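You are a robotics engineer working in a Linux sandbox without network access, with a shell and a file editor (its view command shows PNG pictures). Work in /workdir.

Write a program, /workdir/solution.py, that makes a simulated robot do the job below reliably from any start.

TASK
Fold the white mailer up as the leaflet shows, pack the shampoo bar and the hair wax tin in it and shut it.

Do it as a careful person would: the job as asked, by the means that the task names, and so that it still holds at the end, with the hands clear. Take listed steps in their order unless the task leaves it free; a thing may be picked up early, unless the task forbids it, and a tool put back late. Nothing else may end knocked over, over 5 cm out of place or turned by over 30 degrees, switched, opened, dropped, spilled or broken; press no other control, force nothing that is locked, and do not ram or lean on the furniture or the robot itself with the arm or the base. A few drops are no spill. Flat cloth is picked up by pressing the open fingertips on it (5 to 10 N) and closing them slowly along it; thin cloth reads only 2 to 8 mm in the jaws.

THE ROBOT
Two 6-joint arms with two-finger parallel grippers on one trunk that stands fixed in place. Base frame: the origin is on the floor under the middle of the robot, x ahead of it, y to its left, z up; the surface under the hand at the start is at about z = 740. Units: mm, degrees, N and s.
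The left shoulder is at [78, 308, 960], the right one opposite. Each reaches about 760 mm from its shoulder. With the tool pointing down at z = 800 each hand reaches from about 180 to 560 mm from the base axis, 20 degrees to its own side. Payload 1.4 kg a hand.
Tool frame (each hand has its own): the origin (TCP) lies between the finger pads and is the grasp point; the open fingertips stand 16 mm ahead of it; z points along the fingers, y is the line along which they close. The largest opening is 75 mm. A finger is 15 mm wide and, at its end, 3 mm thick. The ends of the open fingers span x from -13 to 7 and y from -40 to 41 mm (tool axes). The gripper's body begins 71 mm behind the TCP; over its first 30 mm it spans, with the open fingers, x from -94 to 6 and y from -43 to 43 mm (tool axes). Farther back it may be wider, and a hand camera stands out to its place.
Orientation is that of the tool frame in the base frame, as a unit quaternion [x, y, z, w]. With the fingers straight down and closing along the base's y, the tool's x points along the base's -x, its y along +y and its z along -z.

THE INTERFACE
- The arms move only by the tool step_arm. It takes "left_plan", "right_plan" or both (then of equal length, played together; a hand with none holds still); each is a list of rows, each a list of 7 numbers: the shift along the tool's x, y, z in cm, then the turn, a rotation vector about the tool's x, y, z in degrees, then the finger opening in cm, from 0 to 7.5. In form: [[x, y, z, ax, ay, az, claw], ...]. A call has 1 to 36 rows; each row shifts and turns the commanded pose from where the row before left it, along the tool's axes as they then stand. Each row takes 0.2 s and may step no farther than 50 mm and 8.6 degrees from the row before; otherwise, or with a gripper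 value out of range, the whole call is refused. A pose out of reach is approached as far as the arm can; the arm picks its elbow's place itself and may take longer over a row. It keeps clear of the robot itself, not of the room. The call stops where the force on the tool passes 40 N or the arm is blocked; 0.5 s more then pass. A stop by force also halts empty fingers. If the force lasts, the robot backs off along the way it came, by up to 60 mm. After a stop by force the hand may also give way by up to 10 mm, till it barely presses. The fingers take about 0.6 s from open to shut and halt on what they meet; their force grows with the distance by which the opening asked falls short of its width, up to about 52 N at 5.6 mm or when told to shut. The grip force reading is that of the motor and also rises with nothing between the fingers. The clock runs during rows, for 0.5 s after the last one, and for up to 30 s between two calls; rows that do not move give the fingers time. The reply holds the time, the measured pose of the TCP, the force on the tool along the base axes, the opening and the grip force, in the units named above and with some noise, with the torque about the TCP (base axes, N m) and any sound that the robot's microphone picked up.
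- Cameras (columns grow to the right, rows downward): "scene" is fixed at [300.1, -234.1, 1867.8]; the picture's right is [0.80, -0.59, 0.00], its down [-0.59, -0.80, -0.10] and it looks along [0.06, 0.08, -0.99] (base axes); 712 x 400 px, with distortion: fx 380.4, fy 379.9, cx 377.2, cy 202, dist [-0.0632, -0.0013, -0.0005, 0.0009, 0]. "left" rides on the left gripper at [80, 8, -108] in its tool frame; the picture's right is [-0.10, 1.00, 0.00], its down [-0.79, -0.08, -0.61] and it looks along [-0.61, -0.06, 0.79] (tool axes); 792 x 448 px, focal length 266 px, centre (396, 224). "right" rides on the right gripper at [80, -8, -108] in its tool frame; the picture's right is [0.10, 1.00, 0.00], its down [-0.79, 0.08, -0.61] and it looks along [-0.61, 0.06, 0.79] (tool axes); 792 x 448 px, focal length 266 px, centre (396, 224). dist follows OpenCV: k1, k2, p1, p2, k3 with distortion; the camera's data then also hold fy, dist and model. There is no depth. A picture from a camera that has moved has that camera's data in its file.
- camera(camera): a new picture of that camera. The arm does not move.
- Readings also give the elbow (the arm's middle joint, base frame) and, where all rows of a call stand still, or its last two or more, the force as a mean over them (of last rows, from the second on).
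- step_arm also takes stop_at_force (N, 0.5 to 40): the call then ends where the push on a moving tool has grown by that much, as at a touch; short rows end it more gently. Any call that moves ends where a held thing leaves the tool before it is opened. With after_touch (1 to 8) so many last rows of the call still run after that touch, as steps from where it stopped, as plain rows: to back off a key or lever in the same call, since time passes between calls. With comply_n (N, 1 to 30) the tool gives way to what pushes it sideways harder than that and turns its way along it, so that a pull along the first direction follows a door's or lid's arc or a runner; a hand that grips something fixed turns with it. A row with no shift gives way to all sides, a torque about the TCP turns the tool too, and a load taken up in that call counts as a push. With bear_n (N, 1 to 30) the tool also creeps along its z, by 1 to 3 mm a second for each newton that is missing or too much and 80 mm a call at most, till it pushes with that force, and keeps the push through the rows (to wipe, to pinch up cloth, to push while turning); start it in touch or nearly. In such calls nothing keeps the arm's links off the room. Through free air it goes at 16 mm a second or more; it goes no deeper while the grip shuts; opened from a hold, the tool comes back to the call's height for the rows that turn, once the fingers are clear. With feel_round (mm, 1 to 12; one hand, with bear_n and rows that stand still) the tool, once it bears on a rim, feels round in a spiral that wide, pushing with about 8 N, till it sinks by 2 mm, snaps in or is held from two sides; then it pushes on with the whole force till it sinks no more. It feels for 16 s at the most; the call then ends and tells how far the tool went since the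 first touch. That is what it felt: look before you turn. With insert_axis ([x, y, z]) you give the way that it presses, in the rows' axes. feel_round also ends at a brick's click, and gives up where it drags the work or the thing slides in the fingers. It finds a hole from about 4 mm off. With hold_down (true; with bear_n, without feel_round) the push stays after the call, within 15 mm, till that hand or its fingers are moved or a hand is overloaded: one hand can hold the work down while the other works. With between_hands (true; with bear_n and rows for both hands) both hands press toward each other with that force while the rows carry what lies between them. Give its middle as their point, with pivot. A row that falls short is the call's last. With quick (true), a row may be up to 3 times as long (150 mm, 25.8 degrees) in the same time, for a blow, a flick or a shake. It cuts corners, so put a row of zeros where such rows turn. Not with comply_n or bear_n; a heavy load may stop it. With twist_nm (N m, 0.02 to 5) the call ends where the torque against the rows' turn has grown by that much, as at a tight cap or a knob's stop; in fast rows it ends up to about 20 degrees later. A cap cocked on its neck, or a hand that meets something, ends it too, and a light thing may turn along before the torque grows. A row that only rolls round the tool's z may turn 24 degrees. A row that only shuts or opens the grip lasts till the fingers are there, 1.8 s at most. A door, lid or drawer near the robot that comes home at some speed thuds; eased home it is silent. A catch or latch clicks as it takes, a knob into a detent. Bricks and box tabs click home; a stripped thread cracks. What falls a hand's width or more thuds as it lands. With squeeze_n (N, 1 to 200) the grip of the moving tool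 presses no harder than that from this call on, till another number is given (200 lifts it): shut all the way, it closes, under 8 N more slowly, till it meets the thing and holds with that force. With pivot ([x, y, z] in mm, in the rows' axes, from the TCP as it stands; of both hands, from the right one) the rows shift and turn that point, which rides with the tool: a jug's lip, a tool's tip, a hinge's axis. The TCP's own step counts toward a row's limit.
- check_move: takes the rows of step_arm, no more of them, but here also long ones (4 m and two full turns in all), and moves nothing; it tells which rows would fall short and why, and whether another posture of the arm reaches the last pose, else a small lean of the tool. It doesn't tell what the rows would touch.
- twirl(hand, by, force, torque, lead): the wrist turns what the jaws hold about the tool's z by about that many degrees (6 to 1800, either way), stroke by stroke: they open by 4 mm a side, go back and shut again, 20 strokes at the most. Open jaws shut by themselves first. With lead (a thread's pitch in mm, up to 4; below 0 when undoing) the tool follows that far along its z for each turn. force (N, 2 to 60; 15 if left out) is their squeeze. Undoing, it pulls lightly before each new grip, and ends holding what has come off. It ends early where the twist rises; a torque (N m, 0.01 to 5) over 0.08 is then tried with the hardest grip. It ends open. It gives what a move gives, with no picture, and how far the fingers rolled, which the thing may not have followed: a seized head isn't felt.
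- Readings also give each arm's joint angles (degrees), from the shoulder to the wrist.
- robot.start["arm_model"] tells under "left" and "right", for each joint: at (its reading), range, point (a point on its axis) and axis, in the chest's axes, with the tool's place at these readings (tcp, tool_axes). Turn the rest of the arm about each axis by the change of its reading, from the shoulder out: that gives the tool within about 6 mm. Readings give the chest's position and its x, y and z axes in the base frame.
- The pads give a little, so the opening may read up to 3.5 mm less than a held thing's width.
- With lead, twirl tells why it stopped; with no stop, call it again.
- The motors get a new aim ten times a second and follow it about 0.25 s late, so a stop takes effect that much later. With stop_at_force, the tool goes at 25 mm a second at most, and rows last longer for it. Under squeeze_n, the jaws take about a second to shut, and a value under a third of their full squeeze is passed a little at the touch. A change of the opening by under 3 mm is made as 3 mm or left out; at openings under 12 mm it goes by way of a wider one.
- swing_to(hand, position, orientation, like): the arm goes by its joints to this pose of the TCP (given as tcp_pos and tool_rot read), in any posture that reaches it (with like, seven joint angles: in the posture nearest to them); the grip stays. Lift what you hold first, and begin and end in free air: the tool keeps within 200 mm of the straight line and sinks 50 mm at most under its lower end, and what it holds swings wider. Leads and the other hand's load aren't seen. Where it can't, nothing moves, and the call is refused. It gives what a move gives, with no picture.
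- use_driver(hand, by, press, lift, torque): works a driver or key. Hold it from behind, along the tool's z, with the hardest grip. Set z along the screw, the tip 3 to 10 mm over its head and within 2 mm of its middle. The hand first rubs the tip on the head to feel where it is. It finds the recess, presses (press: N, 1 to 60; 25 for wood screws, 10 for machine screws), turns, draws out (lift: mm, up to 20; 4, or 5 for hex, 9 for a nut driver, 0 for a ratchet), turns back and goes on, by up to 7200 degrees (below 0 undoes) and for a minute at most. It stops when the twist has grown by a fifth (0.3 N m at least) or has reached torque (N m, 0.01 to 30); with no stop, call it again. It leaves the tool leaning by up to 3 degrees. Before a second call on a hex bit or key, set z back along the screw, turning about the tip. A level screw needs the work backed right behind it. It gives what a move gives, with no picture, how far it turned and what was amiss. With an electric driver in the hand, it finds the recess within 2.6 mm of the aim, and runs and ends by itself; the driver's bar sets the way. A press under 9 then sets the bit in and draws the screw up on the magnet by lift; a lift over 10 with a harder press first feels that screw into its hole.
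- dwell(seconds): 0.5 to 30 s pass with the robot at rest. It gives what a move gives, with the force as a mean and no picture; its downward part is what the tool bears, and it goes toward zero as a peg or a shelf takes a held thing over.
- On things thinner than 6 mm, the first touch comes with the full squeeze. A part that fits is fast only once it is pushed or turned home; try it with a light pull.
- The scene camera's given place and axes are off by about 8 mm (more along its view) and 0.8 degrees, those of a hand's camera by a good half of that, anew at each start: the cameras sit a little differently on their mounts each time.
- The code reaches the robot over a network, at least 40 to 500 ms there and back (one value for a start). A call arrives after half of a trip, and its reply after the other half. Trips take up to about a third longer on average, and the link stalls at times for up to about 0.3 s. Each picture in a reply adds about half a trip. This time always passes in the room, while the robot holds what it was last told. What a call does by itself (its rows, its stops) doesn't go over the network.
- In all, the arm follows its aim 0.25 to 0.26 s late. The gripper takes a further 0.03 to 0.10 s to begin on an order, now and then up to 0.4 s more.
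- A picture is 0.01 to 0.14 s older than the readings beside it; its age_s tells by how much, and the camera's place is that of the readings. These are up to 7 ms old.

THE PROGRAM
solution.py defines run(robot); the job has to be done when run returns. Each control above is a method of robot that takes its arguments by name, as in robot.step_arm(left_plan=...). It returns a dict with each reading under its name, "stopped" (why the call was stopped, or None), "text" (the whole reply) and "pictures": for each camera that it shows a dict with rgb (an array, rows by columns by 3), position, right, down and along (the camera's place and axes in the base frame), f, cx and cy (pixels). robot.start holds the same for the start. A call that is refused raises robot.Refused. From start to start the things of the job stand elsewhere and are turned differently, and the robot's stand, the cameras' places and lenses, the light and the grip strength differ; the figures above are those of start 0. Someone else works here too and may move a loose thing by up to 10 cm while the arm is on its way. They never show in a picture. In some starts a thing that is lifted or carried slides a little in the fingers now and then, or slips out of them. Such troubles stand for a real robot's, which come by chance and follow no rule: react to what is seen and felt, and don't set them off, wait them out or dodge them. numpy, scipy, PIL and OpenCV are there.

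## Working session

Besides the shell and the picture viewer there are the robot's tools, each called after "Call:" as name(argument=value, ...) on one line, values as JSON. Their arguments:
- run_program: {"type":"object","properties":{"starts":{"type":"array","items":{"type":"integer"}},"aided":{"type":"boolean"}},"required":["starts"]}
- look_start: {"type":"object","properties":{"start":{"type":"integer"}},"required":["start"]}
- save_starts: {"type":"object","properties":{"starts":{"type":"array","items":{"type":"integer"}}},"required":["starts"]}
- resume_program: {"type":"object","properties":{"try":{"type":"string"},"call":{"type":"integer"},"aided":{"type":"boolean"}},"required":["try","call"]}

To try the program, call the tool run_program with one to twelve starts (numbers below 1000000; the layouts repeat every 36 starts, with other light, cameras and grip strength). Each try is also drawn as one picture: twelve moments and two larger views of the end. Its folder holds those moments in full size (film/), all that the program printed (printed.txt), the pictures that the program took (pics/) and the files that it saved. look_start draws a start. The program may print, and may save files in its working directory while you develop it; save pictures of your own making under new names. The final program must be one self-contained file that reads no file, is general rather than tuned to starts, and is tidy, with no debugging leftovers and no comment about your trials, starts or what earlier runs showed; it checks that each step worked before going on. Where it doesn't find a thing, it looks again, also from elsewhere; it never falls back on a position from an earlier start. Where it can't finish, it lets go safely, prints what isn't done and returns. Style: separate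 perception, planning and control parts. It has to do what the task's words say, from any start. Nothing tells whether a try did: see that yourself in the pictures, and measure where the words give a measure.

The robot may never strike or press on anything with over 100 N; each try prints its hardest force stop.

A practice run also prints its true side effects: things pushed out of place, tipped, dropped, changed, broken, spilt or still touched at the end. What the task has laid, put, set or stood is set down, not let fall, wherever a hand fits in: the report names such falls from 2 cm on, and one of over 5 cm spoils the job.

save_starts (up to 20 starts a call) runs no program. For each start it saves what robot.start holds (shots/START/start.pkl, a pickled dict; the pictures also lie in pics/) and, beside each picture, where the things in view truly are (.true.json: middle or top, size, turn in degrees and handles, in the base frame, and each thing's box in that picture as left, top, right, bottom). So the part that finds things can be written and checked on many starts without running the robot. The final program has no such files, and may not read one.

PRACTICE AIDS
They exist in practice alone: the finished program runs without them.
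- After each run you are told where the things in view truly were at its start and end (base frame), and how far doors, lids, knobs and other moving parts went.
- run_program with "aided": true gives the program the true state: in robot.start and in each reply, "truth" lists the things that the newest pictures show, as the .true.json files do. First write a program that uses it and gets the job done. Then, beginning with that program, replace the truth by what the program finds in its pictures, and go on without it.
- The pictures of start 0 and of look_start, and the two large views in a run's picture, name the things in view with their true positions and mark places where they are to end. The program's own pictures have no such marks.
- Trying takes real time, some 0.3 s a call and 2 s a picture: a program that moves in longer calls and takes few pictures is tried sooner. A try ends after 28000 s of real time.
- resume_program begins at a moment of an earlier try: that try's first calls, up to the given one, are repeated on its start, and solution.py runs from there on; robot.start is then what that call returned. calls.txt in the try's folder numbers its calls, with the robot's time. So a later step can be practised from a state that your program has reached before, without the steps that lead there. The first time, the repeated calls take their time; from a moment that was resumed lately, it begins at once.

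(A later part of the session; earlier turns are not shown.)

```bash
cd /workdir && cat dev/e_job.py | head -420
```

```text
# ---------------------------------------------------------------- the job

class Job(Bench):
    """The steps of the job. Each goes by what is seen of the mailer, so it can be begun again."""
    LOOKOUTS = [(330, 340, 180), (380, 230, 260), (400, 470, 260)]

    def __init__(self, rig):
        super().__init__(rig)
        self.near_edge = self.leaflet = None
        self.things = {}

    # ---- getting to know the table

    def look_out(self):
        """Takes both hands to one lookout after another."""
        for place in self.LOOKOUTS:
            self.park(*HANDS, at=place)
            yield

    def find_blank(self):
        for _ in self.look_out():
            views = [self.rig.look(camera) for camera in CAMERAS]
            for view in views[1:]:
                self.belief.see_fingertips(view)
            found = {view: TableMap(Sight(view, self.belief)).find_blank() for view in views}
            views.sort(key=found.get, reverse=True)
            guess = self.belief.copy().move_box(level_pose(*found[views[0]][1:]), 30, 5)
            if guess.see(views, 3).confirms(0.75):
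                self.belief.x, self.belief.P = guess.x, guess.P
                return
        raise Trouble('the mailer was not found')

    def calibrate(self, *outlooks):
        """Learns the errors of each arm from pictures of the flat blank."""
        for hand in HANDS:
            for outlook in outlooks:
                middle = apply(self.frame(), BLANK_MIDDLE / 2)
                self.rig.travel(**{hand: [overlook(self.rig.chains[hand], hand, middle, *outlook)]})
                self.glance(hand, slid=0, fingertips=True)
            self.park(hand)

    def survey(self):
        self.find_blank()
        self.calibrate((60, 150, 0, 0, -35), (30, 100, 15, 0, 35))
        self.near_edge, self.leaflet = free_table(TableMap(Sight(self.rig.look('scene'), self.belief)), self.frame())
        self.things = dict(zip(HANDS, sorted((BAR, TIN), key=lambda thing: -self.locate(thing)[1])))

    # ---- handling the things

    def sight(self, thing, *cameras, ground=TABLE):
        """x, y and yaw of a thing, or None. The cameras look in turn till one has a good view of it."""
        score, place = 0.45, None
        for camera in cameras:
            fit, where = thing.find(Sight(self.rig.look(camera), self.belief), ground)
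            if fit > score:
                score, place = fit, np.array(where)
            if score > 0.66:
                break
        return place

    def locate(self, thing):
        hand = next((h for h in HANDS if self.things.get(h) is thing), 'left')
        for _ in self.look_out():
            if (place := self.sight(thing, hand, 'scene', OTHER[hand])) is not None:
                return place
        raise Trouble(f'the {thing.name} was not found')

    def is_holding(self, hand):
        return self.rig.aim(hand).opening == 0 and abs(self.rig.readings[hand].opening - Thing.WIDTH + 1.5) < 4.5

    def carry(self, hand, *aims, **options):
        self.rig.move(hand, *[aim.opened(0) for aim in aims], carrying=True, **options)
        if not self.is_holding(hand):
            raise Trouble('the thing is not between the fingers')

    def pick(self, hand, place, leans):
        """Takes up the hand's thing; returns the grip's lean and tilt, or None where the arm can't do it so."""
        rig, thing = self.rig, self.things[hand]
        rig.travel(**{hand: [overlook(rig.chains[hand], hand, place, 50, 120)]})
        if (seen := self.sight(thing, hand, 'scene')) is not None:
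            place = seen
        for _ in range(4):
            if not (plan := plan_grip(rig.chains[hand], hand, thing, place, leans)):
                return None
            rig.travel(**{hand: [grip_at(place, *plan).backed(55)]})
            before, place = place, self.sight(thing, hand)
            if place is None:
                raise Trouble(f'the {thing.name} is no longer where it was')
            turned = (place[2] - before[2] + 90) % 180 - 90
            if np.linalg.norm((place - before)[:2]) < 15 and abs(turned) < 12:
                break
        else:
            raise Trouble(f'the {thing.name} keeps moving')
        grip = grip_at(place, plan[0] + turned, *plan[1:])
        rig.place(hand, grip.backed(30), within=2)
        rig.move(hand, grip, step=10, free=True)
        rig.move(hand, grip.opened(0), squeeze_n=12, rest=6)
        self.carry(hand, grip, rest=3)
        self.carry(hand, grip.shifted(18 * UP).pushing(UP), step=8)
        return plan[1:]

    def set_aside(self, hand, lean, tilt=0.0):
        """Sets down what the hand holds, out of the way and where it is easy to take up again."""
        down = aside(hand, lean, tilt)
        self.carry(hand, down.shifted(18 * UP).pushing(UP), step=15)
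        self.carry(hand, down, step=5)
        self.rig.move(hand, down, rest=3)
        self.rig.move(hand, down.backed(60), free=True)
        self.park(hand)

    def slide(self, hand, force=6.0):
        """Tows the hand's thing under the shut fingers, from where they can't grip it toward where they can."""
        rig, thing = self.rig, self.things[hand]
        touch, way = plan_tow(rig.chains[hand], hand, thing, self.locate(thing))
        rig.travel(**{hand: [touch.shifted(70 * UP)]})
        rig.place(hand, touch.shifted(12 * UP), within=2)
        towing = touch.pushing(force * (0.4 * unit(way) - UP))
        rig.move(hand, touch.pushing(-force * UP), towing, towing.shifted(way), step=6, rest=1)
        rig.move(hand, touch.shifted(way + 3 * UP), touch.shifted(way + 70 * UP), free=True)
        self.park(hand)

    def shift(self, hand, place):
        """Brings the hand's thing to its spot at the side, or at least nearer to it."""
        if held := self.pick(hand, place, (-25, -12, 0, 12, 24, 35, 42)):
            self.set_aside(hand, *held)
        else:
            self.slide(hand)

    def make_room(self, hand):
        for _ in range(4):
            place = self.locate(self.things[hand])
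            if SIDE[hand] * place[1] > 435:
                return
            self.shift(hand, place)
        raise Trouble(f'the {self.things[hand].name} is still in the way')

    def holds(self, place):
        return (np.abs(apply(inv(self.frame()), [*place[:2], TABLE])[:2]) < [95, 65]).all()

    def fetch(self, hand, beside):
        """Brings the hand's thing next to the mailer; tells whether it is there and sits well in the fingers."""
        thing = self.things[hand]
        if not self.pick(hand, self.locate(thing), [35]):
            self.shift(hand, self.locate(thing))
            return False
        self.carry(hand, beside.within(self.frame()), step=15)
        self.glance('scene', OTHER[hand], slid=0.5)
        place = self.sight(thing, hand, ground=TABLE + 21)
        slack = min((96 - thing.length) / 2, 15)
        if place is not None and abs((apply(inv(self.frame()), [*place[:2], TABLE]) - self.tip(hand))[1]) > slack:
            self.set_aside(hand, 35)
            return False
        return True

    def pack(self, hand):
        thing, s = self.things[hand], SIDE[hand]
        if self.holds(self.locate(thing)):
            return
        level = grip_at((s * 33, 1), 90, 35, ground=CARD).pushing(UP)
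        down = level.within(about(Y, -s * 14, np.array([s * 7, 0, CARD])))
        beside, over = level.shifted([-s * 215, -15, 18]), down.shifted([s * 2, -6, 72])
        if not any(self.fetch(hand, beside) for _ in range(4)):
            raise Trouble(f'the {thing.name} could not be gripped well')
        path = [beside.shifted(35 * UP), over.shifted([-s * 130, -12, 0]), over.shifted(-12 * Y), over]
        self.carry(hand, *[aim.within(self.frame()) for aim in path], step=15)
        self.carry(hand, *[aim.within(self.frame()) for aim in (down.shifted([s * 2, -4, 40]), down.backed(0))], step=6)
        opened = down.backed(0).opened(61)
        self.move(hand, opened, rest=3)
        way_out = [opened.shifted([s * 2, -12, 30]), *[aim.backed(0).opened(61) for aim in path[2:0:-1]]]
        self.move(hand, *way_out, step=10, free=True)
        self.park(hand)
        self.glance(*CAMERAS)
        place = self.sight(thing, *CAMERAS, ground=TABLE + CARD)
        if place is not None and not self.holds(place):
            raise Trouble(f'the {thing.name} did not stay in the mailer')

    # ---- front and back walls, with the lid to one side of the robot

    def centre_blank(self):
        x = min(max(405, self.near_edge + 95), self.leaflet - 225)
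        goal = level_pose(x, 0, 179 if abs(yaw_of(self.frame())) > 90 else 1)
        for _ in range(7):
            far, turned = apart(self.frame(), goal)
            if far < 15 and turned < 4.5:
                self.park(*HANDS)
                return self.calibrate((90, 55, 25, 20, 45), (70, 55, 25, -20, -45), (50, 60, 0, 0, 0))
            self.drag(goal, self.near_edge)
        raise Trouble('the blank would not slide into place')

    def prise(self, hand, R, push):
        """Lifts the tuck's edge by friction against one finger, so far that the lid keeps a little of the bend."""
        edge = np.array([0, 265.7, -CARD / 2])
        tip = finger_tip(R, 70, Y)
        at = tip_at(R, on_panel('tuck', edge, {}), 70, tip)
        self.approach(hand, at.shifted(14 * Y + 50 * UP), at.shifted(8 * Y + 12 * UP))
        self.move(hand, at.shifted(6 * Y + UP), at.shifted(6 * Y).pushing(-3 * UP, tip),
                  at.pushing(-2 * Y - 3 * UP, tip), at.pushing(-push * Y - 2 * UP, tip), step=3)
        path = []
        for angle in np.linspace(0, 25, 8)[1:]:
            strain = min(angle / 18, 1)
            state = {'back': angle, 'lid': 12 * strain, 'tuck': 4 * strain}
            place = on_panel('tuck', edge, state)
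            chord = unit(place - 51.5 * Y)
            aim = tip_at(rotv(0.7 * logr(panel_poses(state)['tuck'][:3, :3])) @ R, place, 70, tip)
            path.append(aim.pushing(-push * chord + 2.0 * strain * unit(UP - chord * chord[2]), tip))
        self.move(hand, *path, step=6)
        self.move(hand, *path[-2::-1], at.shifted(4 * UP), at.shifted(20 * Y + 20 * UP), step=10)
        self.glance(hand, lid=5)

    def get_under(self, hand, stroke, edge, look=True):
        """Slides the shut fingers under a raised edge."""
        out = np.array([*PANELS[stroke.panel][2], 0.0])
        under = tip_at(stroke.axes(0), [*stroke.point[:2], 1.5])
        before = under.shifted((edge - stroke.point @ out) * out)
        self.move(hand, before.shifted(30 * out + 32 * UP), step=30, rest=2 * look, free=True)
        (self.approach if look else self.place)(hand, before.shifted(14 * out + 6 * UP))
        self.move(hand, before.shifted(8 * out), under, step=4)

    def set_upright(self, hand, stroke, angle, moment):
        """Holds a wall far past upright till it only springs back to upright."""
        for seconds in (7, 12, 20):
            _, moment = self.bend(hand, stroke, angle, 151, moment)
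            self.rig.wait(seconds)
            self.move(hand, *stroke.aims(151, 62, moment, 0), step=10)
            self.glance(hand, 'scene', **{stroke.panel: 84})
            angle, moment = 62, min(moment, 300)
            if not 55 < self.angle(stroke.panel) < 81:
                break
        if self.angle(stroke.panel) < 76:
            raise Trouble(f'the {stroke.panel} wall does not stand')

    def sides(self):
        """The hand on the lid's side, the other hand, and the mailer's axis that points to the robot."""
        hand = 'right' if self.axis(-Y) @ Y > 0 else 'left'
        return hand, OTHER[hand], self.axis(-X)

    def inside_axes(self, near):
        """Tool axes for a hand between the front and back walls; near the robot it has less room to lean."""
        return hand_axes(-near, np.interp(self.frame()[0, 3], [350, 390], [12, 25]), near)

    def raise_back(self):
        pusher, holder, near = self.sides()
        R = hand_axes(Y, 52, near)
        self.hold(holder, R, (0, -25), tip_at(R, [0, -70, 70]), force=22)

        def axes(angle):
            return hand_axes(-Y, np.interp(angle, [30, 75, 110], [46, 55, 48]), near)

        def far(angle):
            """The finger bears on the tuck, and moves in on it as the lid bends."""
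            return Stroke('back', 196 - 14 * ramp(angle, 5, 38), 0, axes, {})

        stroke = Stroke('back', 50, 0, axes, {})
        if self.angle('back') < 40:
            for push in (4.5, 5.5, 6.5):
                if on_panel('tuck', 265 * Y, self.belief.angles())[2] < 9:
                    self.prise(pusher, hand_axes(-Y, 7, near), push)
            self.get_under(pusher, far(0), 265.7)
            self.move(pusher, *[far(angle).aim(angle, 300 * ramp(angle, 2, 20)) for angle in range(6, 109, 6)], step=12)
            self.move(pusher, *far(108).aims(108, 74, 300, 0), step=15)
            self.move(pusher, stroke.aim(74), step=12)
            self.belief.expect(6, lid=8).expect(5, backearL=-5, backearR=-5)
            self.set_upright(pusher, stroke, 74, 130)
        else:
            first = self.angle('back') - 20
            self.approach(pusher, stroke.aim(first).shifted(120 * Y), stroke.aim(first))
            self.set_upright(pusher, stroke, first, 130)
        self.move(pusher, self.aim(pusher).shifted(60 * Y), free=True)
        self.let_go(holder, tip_at(R, [0, -70, 70]))
        self.glance(*CAMERAS)

    def raise_front(self):
        holder, pusher, near = self.sides()
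        x = 20 * near[0]
        stroke = Stroke('front', 39, x, lambda angle: hand_axes(Y, np.interp(angle, [90, 130], [48, 57]), near), {})
        way, first = over_lid(near), self.angle('front') - 15
        if first < 15:
            angles = self.belief.angles()
            R = frame(-panel_axes('tuck', angles)[0] * np.cos(0.4) - near * np.sin(0.4), near)
            grip = tip_at(R, on_panel('tuck', [0, 243, 0], angles), 30)
            self.place(holder, grip.backed(60).shifted(60 * Y), grip.backed(45), grip, within=2)
            self.move(holder, grip.opened(0), squeeze_n=15, rest=4)
            self.approach(pusher, tip_at(stroke.axes(0), [x, -140, 25]), within=3)
            tipped = [grip.opened(0).within(about(-X, a, np.array([0, 53, 0]))) for a in (10, 20, 30)]
            self.move(holder, *tipped, step=10)
            self.belief.move_box(self.frame() @ hom(t=5 * Y), 0, 0)
            self.get_under(pusher, stroke, 112, look=False)
            self.move(holder, *tipped[1::-1], grip.opened(0), step=10)
            self.move(holder, grip, rest=2)
            self.belief.expect(3, back=angles['back'] - 2)
            way[0], first = grip.backed(35), 20
        else:
            self.approach(pusher, stroke.aim(first).shifted(-50 * Y + 30 * UP), stroke.aim(first))
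        self.glance(pusher, 'scene', slid=5, front=max(first - 14, self.angle('front')))
        R = turn(X, 5) @ self.inside_axes(near)
        self.hold(holder, R, (x, 23), *way, tip_at(R, [x, 8, 70]), force=24)
        self.glance(pusher)
        self.move(pusher, *stroke.aims(min(first, 60), 70, 280, 250), step=8)
        self.belief.expect(5, frontearL=-5, frontearR=-5)
        self.set_upright(pusher, stroke, 70, 150)
        self.move(pusher, self.aim(pusher).shifted(-50 * Y + 30 * UP), free=True)
        self.let_go(holder, tip_at(R, [x, 8, 70]), *over_lid(near)[::-1])
        self.park(*HANDS)
        self.glance(*CAMERAS)

    def face_front(self):
        """Takes the front wall between the fingers and slides the mailer round till its front faces the robot."""
        goal = level_pose(min(max(415, self.near_edge + 80), self.leaflet - 185), 0, -90)
        for _ in range(4):
            far, turned = apart(self.frame(), goal)
            if far < 12 and turned < 4:
                return
            hand, angles = 'right' if wrap(yaw_of(self.frame()) + 90) < 0 else 'left', self.belief.angles()
            s = -SIDE[hand]
            R = turn(X, 90 - angles['front']) @ self.inside_axes(s * X)
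            grip = tip_at(R, on_panel('front', [s * 20, -90, 0], angles), 30)
            way = over_lid(s * X) if turned > 40 else []
            self.approach(hand, *way, grip.backed(45).shifted(40 * UP), grip.backed(45), within=3)
            self.place(hand, grip, within=2)
            self.move(hand, grip.opened(0), squeeze_n=25, rest=4)
            now = self.frame()
            held = inv(self.rig.tool(hand)) @ now
            self.rig.move(hand, *[grip.opened(0).within(blend(now, goal, u)) for u in np.linspace(0, 1, 9)[1:]],
                          step=12, swing=5)
            self.belief.move_box(self.rig.tool(hand) @ held, 4, 3)
            self.release(hand, 60, 10)
            self.park(hand)
            self.glance(*CAMERAS, front=angles['front'])
        raise Trouble('the mailer would not turn')

    # ---- side walls, with the front to the robot

    def take_front(self, hand, lean=28):
        """Takes the front wall between the fingers, near the hand's own end of it, and presses it down upright."""
        s = -SIDE[hand]
        upright = tip_at(hand_axes(-s * X, lean, s * X), [s * (65 - 0.75 * lean), -51.5, 33], 30)
        grip = upright.within(about(X, 90 - self.angle('front'), np.array([0, -51.5, CARD / 2])))
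        self.approach(hand, grip.backed(40).shifted(30 * UP), grip.backed(40), within=3)
        self.place(hand, grip, within=2)
        self.move(hand, grip.opened(0), squeeze_n=30, rest=4)
        self.move(hand, upright.opened(0), upright.opened(0).pushing(-22 * UP))
        self.belief.loosen(2.5, 1.2).expect(1.5, front=90)

    def fold_ear(self, hand, ear, out, peak):
        angles = self.belief.angles()
        end = np.sign(PANELS[ear][3][0][1])
        first, last = np.array([(53, -8, 90), (58, -45, 82)] if end > 0 else [(45, -5, 20), (45, 20, 20)])
        stroke = Stroke(ear, 28, end * (51.5 + (9 if end > 0 else 16)),
                        lambda angle: from_side(out, *(first + (last - first) * ramp(angle, 20, 140))), angles)
        begin = min(angles[ear], 50)
        ready = stroke.aim(begin).shifted(-12 * panel_axes(ear, {**angles, ear: begin})[1])
        self.approach(hand, ready.shifted(40 * out + 75 * UP), ready.shifted(20 * out + 5 * UP), within=4)
        self.place(hand, ready, within=2)
        self.move(hand, *stroke.aims(begin, max(begin, 20), 0, 35), *stroke.aims(max(begin, 20), 70, 35, 45), step=8)
        _, moment = self.bend(hand, stroke, 70, peak, 45, 45)
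        self.rig.wait(7)
        self.move(hand, *stroke.aims(peak, 100, moment, 0), step=10)
        away = self.aim(hand).backed(0)
        self.move(hand, away.shifted(25 * out), away.shifted(60 * out + 10 * UP), free=True)
        self.glance(hand, 'scene', **({'back': angles['back'] - 5} if end > 0 else {}), **{ear: 92})

    def nudge_back(self, hand, tag, out):
        """Pushes the back wall upright by the lid's wing."""
        angles = self.belief.angles()

        def at(back):
            point = on_panel('wing' + tag, 100 * out + 148 * Y - 5 * UP, {**angles, 'back': back})
            return tip_at(from_side(out, 53, 0, 90), point)

        first = at(angles['back'] - 8)
        self.move(hand, first.shifted(45 * out), first, at(94), at(80), step=10)
        self.move(hand, at(76), at(76).shifted(60 * out), at(95).shifted(70 * out), free=True)
        self.glance(hand, 'scene', back=84)

    def line_up_ears(self, hand, tag, out):
        """Nearly closes the fingers on both ears of a side, which sets them in line."""
        grip = tip_at(hand_axes(Y, 38, -Y), 80 * out + 12 * Y + 13 * UP)
        wide = grip.shifted(-8 * out).opened(50)
        self.place(hand, wide.backed(45).shifted(60 * UP), wide.backed(45).shifted(15 * UP), wide, step=30, within=2)
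        self.move(hand, grip.opened(20), grip.opened(4), rest=2)
        self.release(hand)
        self.belief.expect(3, **{'backear' + tag: 91, 'frontear' + tag: 91})
        self.glance(hand, 'scene')

    def fold_ears(self, hand, tag, out):
        for ear in ('backear' + tag, 'frontear' + tag):
            for peak in (156, 163):
                if self.angle(ear) < 76:
                    self.fold_ear(hand, ear, out, peak)
            if self.angle(ear) < 70:
                raise Trouble('an ear is not folded in')
        self.line_up_ears(hand, tag, out)
        for _ in range(2):
            if self.angle('back') < 82:
                self.nudge_back(hand, tag, out)

    def raise_side(self, hand, tag, out):
        def axes(angle):
            u = ramp(angle, 20, 90)
            return turn(Y, out[0] * (55 - 15 * u)) @ hand_axes(Y, 34 * u, -Y)

        holder, far, angle = OTHER[hand], Stroke('outer' + tag, 110, -15, axes, {}), self.angle('outer' + tag)
        pressed = self.aim(holder)
        eased = pressed.backed(0).pushing(-2 * UP)
        self.approach(hand, tip_at(axes(0), 238 * out - 15 * Y + 28 * UP), within=3)
        if angle < 16:
            self.move(holder, eased, eased.backed(0).within(about(-out[0] * Y, 7, -83 * out)).shifted(4 * UP), step=8)
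            self.get_under(hand, far, 209.8, look=False)
            self.move(holder, eased, pressed, step=8)
            self.belief.expect(2, **{'outer' + tag: max(angle, 5), 'inner' + tag: 3})
            self.glance(hand, slid=2.5)
        else:
            self.move(hand, far.aim(10))
        self.move(hand, *far.aims(5, 20, 0, 150), *far.aims(20, 93, 150, 130), step=12)

    def roll_over(self, hand, tag, out, sprung=0.0):
        """One finger bears the outer wall while the other rolls the inner wall over.
        A rolled wall that has sprung outward by so many degrees is first stood up again."""
```

```bash
cd /workdir && sed -n 420,700p dev/e_job.py
```

```text
        A rolled wall that has sprung outward by so many degrees is first stood up again."""
        outer, top, inner = (name + tag for name in ('outer', 'top', 'inner'))

        def rolled(angle, anchored=1.0, radius=32, moment=130):
            bent = min(angle - 8, 92)
            state = {outer: 90, top: bent, inner: angle - bent}
            point = on_panel(inner, out * (151.1 + radius) - CARD / 2 * UP, state)
            lean = min(0.47 * (180 - angle), 57)
            opening = (84.7 - point @ out) / np.cos(np.radians(lean)) if angle > 60 else 62
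            aim = tip_at(astride(out, lean), point, opening, finger_tip(astride(out, lean), opening, -out))
            force = panel_axes(inner, state)[1] * moment / np.interp(angle, [90, 100], [radius + 7, radius])
            lacking = 190 - np.cross(point - 83.2 * out, force) @ np.cross(out, UP)
            return aim.pushing(force - anchored * out * max(lacking / 30, 4))

        if sprung:
            path = [rolled(115, u, 32, 0).opened(75).within(about(out[0] * Y, (1 - u) * sprung, 83.2 * out))
                    for u in np.linspace(0, 1, 5)]
            ready = path[0].backed(0).shifted(20 * Y + 8 * UP)
            self.approach(hand, ready.shifted(70 * out + 70 * UP), ready.shifted(45 * out + 15 * UP), within=2)
            self.move(hand, *path, step=8)
        else:
            self.move(hand, rolled(16, 0, 36, 60), rolled(30, 0), rolled(45, 0), rolled(60, 0), rolled(60), step=8)
        self.move(hand, *[rolled(angle) for angle in range(115 if sprung else 65, 161, 5)], step=6)

    def lock_wall(self, hand, out):
        """Pinches the rolled wall shut and brings its tabs into the slots of the floor."""
        def pinching(lean):
            tip = finger_tip(astride(out, lean), min(self.rig.readings[hand].opening, 22), out)
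            return tip_at(astride(out, lean), 84.7 * out + 32 * UP, 0, tip).pushing(-3 * out)

        for _ in range(6):
            self.move(hand, pinching(-3), pinching(7), squeeze_n=18, swing=2, rest=1)
            if self.rig.readings[hand].opening < 11.5:
                break
        if self.rig.readings[hand].opening < 4.5:
            raise Trouble('the wall is not between the fingers')
        self.draw_down(hand, out, tip_at(astride(out, 0), 80 * out + 32 * UP))
        self.release(hand, 65)
        self.belief.expect(1.5, back=90, **dict.fromkeys(side_wall(hand), 90))
        self.let_go(hand, self.press_wall(hand, out).backed(70))

    def draw_down(self, hand, out, pinch):
        """Draws the inner wall down into its slots under fingers that slide on it; their squeeze sets how hard.
        Set askew, the fingers stand wider and keep better to a light squeeze."""
        askew = pinch.within(about(UP, -13 * out[0], pinch.pose[:3, 3]))
        for grip, squeeze, push in ((pinch, 7, 13), (pinch, 13, 24), (askew, 10, 26), (askew, 8, 26), (askew, 16, 31)):
            if grip is askew:
                self.move(hand, self.aim(hand).backed(0), askew.opened(19), rest=2)
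            self.move(hand, grip, squeeze_n=squeeze, rest=4 if grip is askew else 2)
            self.move(hand, grip.pushing(-push * UP), rest=1)
            if self.rig.clicked:
                return

    def press_wall(self, hand, out, force=22):
        """Presses a fingertip on top of a finished side wall."""
        touch = tip_at(turn(Y, out[0] * 30) @ hand_axes(Y, 30, -Y), 79.5 * out + 8 * Y + 64 * UP)
        self.approach(hand, touch.backed(30), touch.shifted(8 * UP), within=1.5)
        self.move(hand, touch.pushing(-3 * UP), touch.pushing(-force * UP), step=4)
        return touch

    def fold_side(self, hand):
        tag, out = hand[0].upper(), -SIDE[hand] * X
        self.take_front(OTHER[hand])
        self.glance(hand, 'scene')
        outer, top, inner = map(self.angle, side_wall(hand)[:3])
        if outer > 78:
            around = tip_at(astride(out, 0), 75 * out + 32 * UP, 45)
            self.approach(hand, around.backed(65).shifted(50 * UP), around.backed(65), within=2)
            self.move(hand, around, step=10)
        elif top + inner > 70:
            self.roll_over(hand, tag, out, 90 - outer)
        else:
            if outer < 16:
                self.fold_ears(hand, tag, out)
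            self.raise_side(hand, tag, out)
            self.roll_over(hand, tag, out)
        self.lock_wall(hand, out)
        self.release(OTHER[hand])
        self.park(*HANDS)
        if not self.rig.clicked:
            self.choose({}, *wall_shapes(hand)[:-1])
            if self.angle('outer' + tag) < 84:
                raise Trouble(f'the {hand} wall is not locked')
        self.rig.clicked = False
        self.belief.lock(*side_wall(hand))
        self.glance(*CAMERAS)

    # ---- the lid

    def crease(self, hand, out, panel, point, lid, peak, seconds):
        """Takes a flap of the lid between the fingers and turns it to a peak, and the lid to an angle."""
        angles = self.belief.angles()

        def state(u):
            return {'lid': angles['lid'] + (lid - angles['lid']) * u ** 1.5, panel: angles[panel] + u * (peak - angles[panel])}

        def pinch(u):
            bent = {**angles, **state(u)}
            R = panel_poses(bent)[panel][:3, :3] @ frame(-out - 0.64 * Y, -Y)
            return tip_at(R, on_panel(panel, point, bent))

        self.approach(hand, pinch(0).opened(30).backed(60), within=4)
        angles = self.belief.angles()
        self.place(hand, pinch(0).opened(30), within=2)
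        self.move(hand, pinch(0), squeeze_n=30, rest=4)
        self.move(hand, *[pinch(u) for u in np.linspace(0, 1, 10)[1:]])
        self.rig.wait(seconds)
        self.move(hand, pinch(0.78), pinch(0.55))
        self.release(hand, 50, 0)
        self.glance(hand, 'scene', **state(0.55))

    def push_lid_back(self, hand, out, peak, seconds):
        """Holds the lid back at a peak by a fingertip under the tuck, so that it stays farther open."""
        angles = self.belief.angles()

        def under(lid, moment=0.0):
            state = {**angles, 'lid': lid}
            R = from_side(out, 76, -8, np.clip(lid + angles['tuck'], 10, 88))
            aim = tip_at(R, on_panel('tuck', 50 * out + 236 * Y + 4 * UP, state))
            return aim.pushing(-panel_axes('tuck', state)[1] * moment / 100)

        ready = under(angles['lid'] + 6)
        self.approach(hand, ready.backed(120).shifted(30 * UP), ready.backed(50), within=2)
        self.place(hand, ready, within=2)
        self.move(hand, *[under(lid, 200) for lid in np.linspace(angles['lid'] - 8, peak, 8)], step=12)
        self.rig.wait(seconds)
        way_back = [under(lid) for lid in np.linspace(peak, angles['lid'] / 3 + 8, 5)]
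        self.move(hand, *way_back, way_back[-1].backed(90), step=12, free=True)
        self.glance(hand, 'scene', lid=0)

    def lean_lid_back(self):
        """Makes room for the left wrist over the front wall."""
        if self.angle('lid') > 3:
            self.take_front('right', 38)
            self.push_lid_back('left', -X, -24, 4)
            self.release('right')
            self.park(*HANDS)
            self.glance(*CAMERAS)
        if self.angle('lid') > 6:
            raise Trouble('the lid still leans forward')

    def fold_wing(self, hand, wing, out, peak):
        if self.angle(wing) < 20:
            self.crease(hand, out, wing, 94 * out + 165 * Y, self.angle('lid'), 55, 0.5)
        angles = self.belief.angles()

        def axes(angle):
            return from_side(out, *[np.interp(angle, [20, 90, 160], v) for v in ([62, 68, 75], [-5, -20, -36], [90, 85, 85])])

        def yielding(angle):
            return {'lid': angles['lid'] + np.interp(angle, [25, 55, 90, 160], [0, 6, 2, -5])}

        stroke, begin = Stroke(wing, 40, 158, axes, angles, yielding), max(angles[wing], 55)
        ready = stroke.aim(angles[wing] - 16)
        self.place(hand, ready.shifted(50 * out + 10 * UP), ready, step=30, within=2)
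        self.move(hand, *stroke.aims(angles[wing], begin, 0, 100), step=8)
        _, moment = self.bend(hand, stroke, begin, peak, 100, 100)
        self.rig.wait(7)
        self.move(hand, *stroke.aims(peak, 92, moment, 0), step=10)
        away = self.aim(hand).backed(0)
        self.move(hand, away.shifted(25 * out), away.shifted(70 * out + 10 * UP), free=True)
        self.glance(hand, 'scene', lid=angles['lid'], **{wing: 90})

    def fold_flaps(self, hand):
        """Folds in the wing on the hand's side, and before it the tuck if that is still to do."""
        wing, out = 'wing' + hand[0].upper(), -SIDE[hand] * X
        self.take_front(OTHER[hand], 38)
        self.glance(hand, 'scene')
        if self.angle('tuck') < 45:
            self.crease(hand, out, 'tuck', 36 * out + 226 * Y, -32, 108, 7)
        for peak in (149, 158, 165):
            if self.angle(wing) < 84:
                self.fold_wing(hand, wing, out, peak)
        self.release(OTHER[hand])
        self.park(*HANDS)
        self.glance(*CAMERAS)
        if self.angle('tuck') < 45 or self.angle(wing) < 80:
            raise Trouble('a flap of the lid is not folded in')

    def shut_lid(self, hand):
        """The rear fingertip drives the lid; as it slides toward the hinge, the front one wedges the tuck in."""
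        out = -SIDE[hand] * X
        touch = self.press_wall(OTHER[hand], -out)
        self.glance(hand, 'scene')
        if self.angle('lid') > 32:
            self.push_lid_back(hand, out, -50, 7)
        if self.angle('tuck') < 45:
            self.crease(hand, out, 'tuck', 45 * out + 236 * Y, -32, 100, 12)
        angles = self.belief.angles()

        def fork(lid, lean, radius, moment=200, opening=50):
            R = turn(X, lean) @ hand_axes(-out, 52, out)
            state = {**angles, 'back': 91, 'lid': lid}
            along, normal = panel_axes('lid', state)
            hinge = on_panel('lid', -28 * out + 112.5 * Y - CARD / 2 * UP, state)
            tip = finger_tip(R, opening, Y) + 3 * X
            aim = tip_at(R, hinge + radius * along, opening, tip)
            front = apply(aim.pose, tip * [1, -1, 1]) - hinge
            if opening < 70 and lid < 66:
                wedged = np.degrees(np.arctan2(front @ normal - CARD / 2, front @ along - 99.5)) - 2
                state['tuck'] = max(wedged, angles['tuck'])
            push = panel_axes('tuck', state)[1] * min(3 * (state['tuck'] - angles['tuck']), 130) / 38
            return aim.pushing(push + normal * (moment - np.cross(front, push)[0]) / radius)

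        lean = np.interp(angles['lid'], [8, 25], [-8, -26])
        first, over = fork(angles['lid'] - 7, lean, 89, 0, 75), fork(30, -31, 88)
        self.place(hand, first.shifted(5 * UP + 140 * out), first, step=30, within=2)
        self.follow(hand, fork(angles['lid'], lean - 5, 89, 90, 75), over.opened(75), over)
        self.follow(hand, fork(32, -11, 86), fork(36, -6, 75), fork(41, -1, 65), fork(45, 4, 55, opening=47))
        self.follow(hand, *[fork(lid, max(lid - 42, 7), 47, opening=43) for lid in (47, 51, 57, 64)])
        self.follow(hand, fork(67, 22, 64), fork(73, 22, 77), fork(82, 22, 79))
        self.move(hand, fork(90, 22, 79, 250), step=6)
        self.move(hand, fork(90, 22, 79, 650), step=6)
        self.rig.wait(8)
        self.let_go(hand, self.aim(hand).backed(70))
        self.let_go(OTHER[hand], touch.backed(70))
        self.park(*HANDS)
        self.belief.expect(2, wingL=90, wingR=90)
        self.choose({'lid': 91, 'tuck': 88}, *OPEN_LIDS)
        if self.angle('lid') < 84 or self.angle('tuck') < 75:
            raise Trouble('the lid is not shut')

    # ---- the whole

    def steps(self):
        """What each step does, the step, and for when it goes wrong: the creases to look at, and their likely angles."""
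        def side(hand):
            return f'fold the {hand} wall', partial(self.fold_side, hand), ['back', *side_wall(hand)], wall_shapes(hand)

        return [
            ('survey the table', self.survey),
            *[(f'make room on the {hand}', partial(self.make_room, hand)) for hand in HANDS],
            ('slide the blank into place', self.centre_blank),
            ('raise the back wall', self.raise_back, ['back', 'lid']),
            ('raise the front wall', self.raise_front, ['back', 'front']),
            ('turn the mailer', self.face_front),
            side('left'),
            ('lean the lid back', self.lean_lid_back, ['lid']),
            side('right'),
            *[(f'pack the thing on the {hand}', partial(self.pack, hand)) for hand in HANDS],
            ('fold the tuck and the right wing', partial(self.fold_flaps, 'right'), ['lid', 'tuck', 'wingR']),
            ('fold the left wing', partial(self.fold_flaps, 'left'), ['lid', 'wingL']),
            ('shut the lid', partial(self.shut_lid, 'left'), ['lid', 'tuck', 'wingL', 'wingR'], OPEN_LIDS),
        ]

    def break_off(self):
        """Sets down what is being carried and takes the hands away."""
        for hand in filter(self.is_holding, HANDS):
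            with contextlib.suppress(Trouble):
                if np.abs(self.tip(hand)[:2]).max() < 150:
                    high = self.aim(hand).shifted((95 - self.tip(hand)[2]) * UP)
                    self.move(hand, high, high.shifted(-SIDE[hand] * 200 * X), step=15)
                self.set_aside(hand, 35)
        self.withdraw()

    def attempt(self, what, step, creases=(), shapes=()):
        """Tries a step up to five times; tells whether it is done."""
        for tries in range(5):
            try:
                if tries and self.things:
                    self.glance(*CAMERAS, slid=4, **{name: self.angle(name) for name in creases})
                if tries and shapes:
                    self.choose({}, *shapes)
                step()
                return True
            except Trouble as trouble:
                print(f'Trouble when trying to {what}: {trouble}.')
                self.break_off()
        return False


def run(robot):
    job = Job(Rig(robot))
    steps = job.steps()
    for i, step in enumerate(steps):
        if not job.attempt(*step):
            print('Not done: ' + '; '.join(what for what, *_ in steps[i:]) + '.')
            return
    print('The mailer is folded, packed and shut.')
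```

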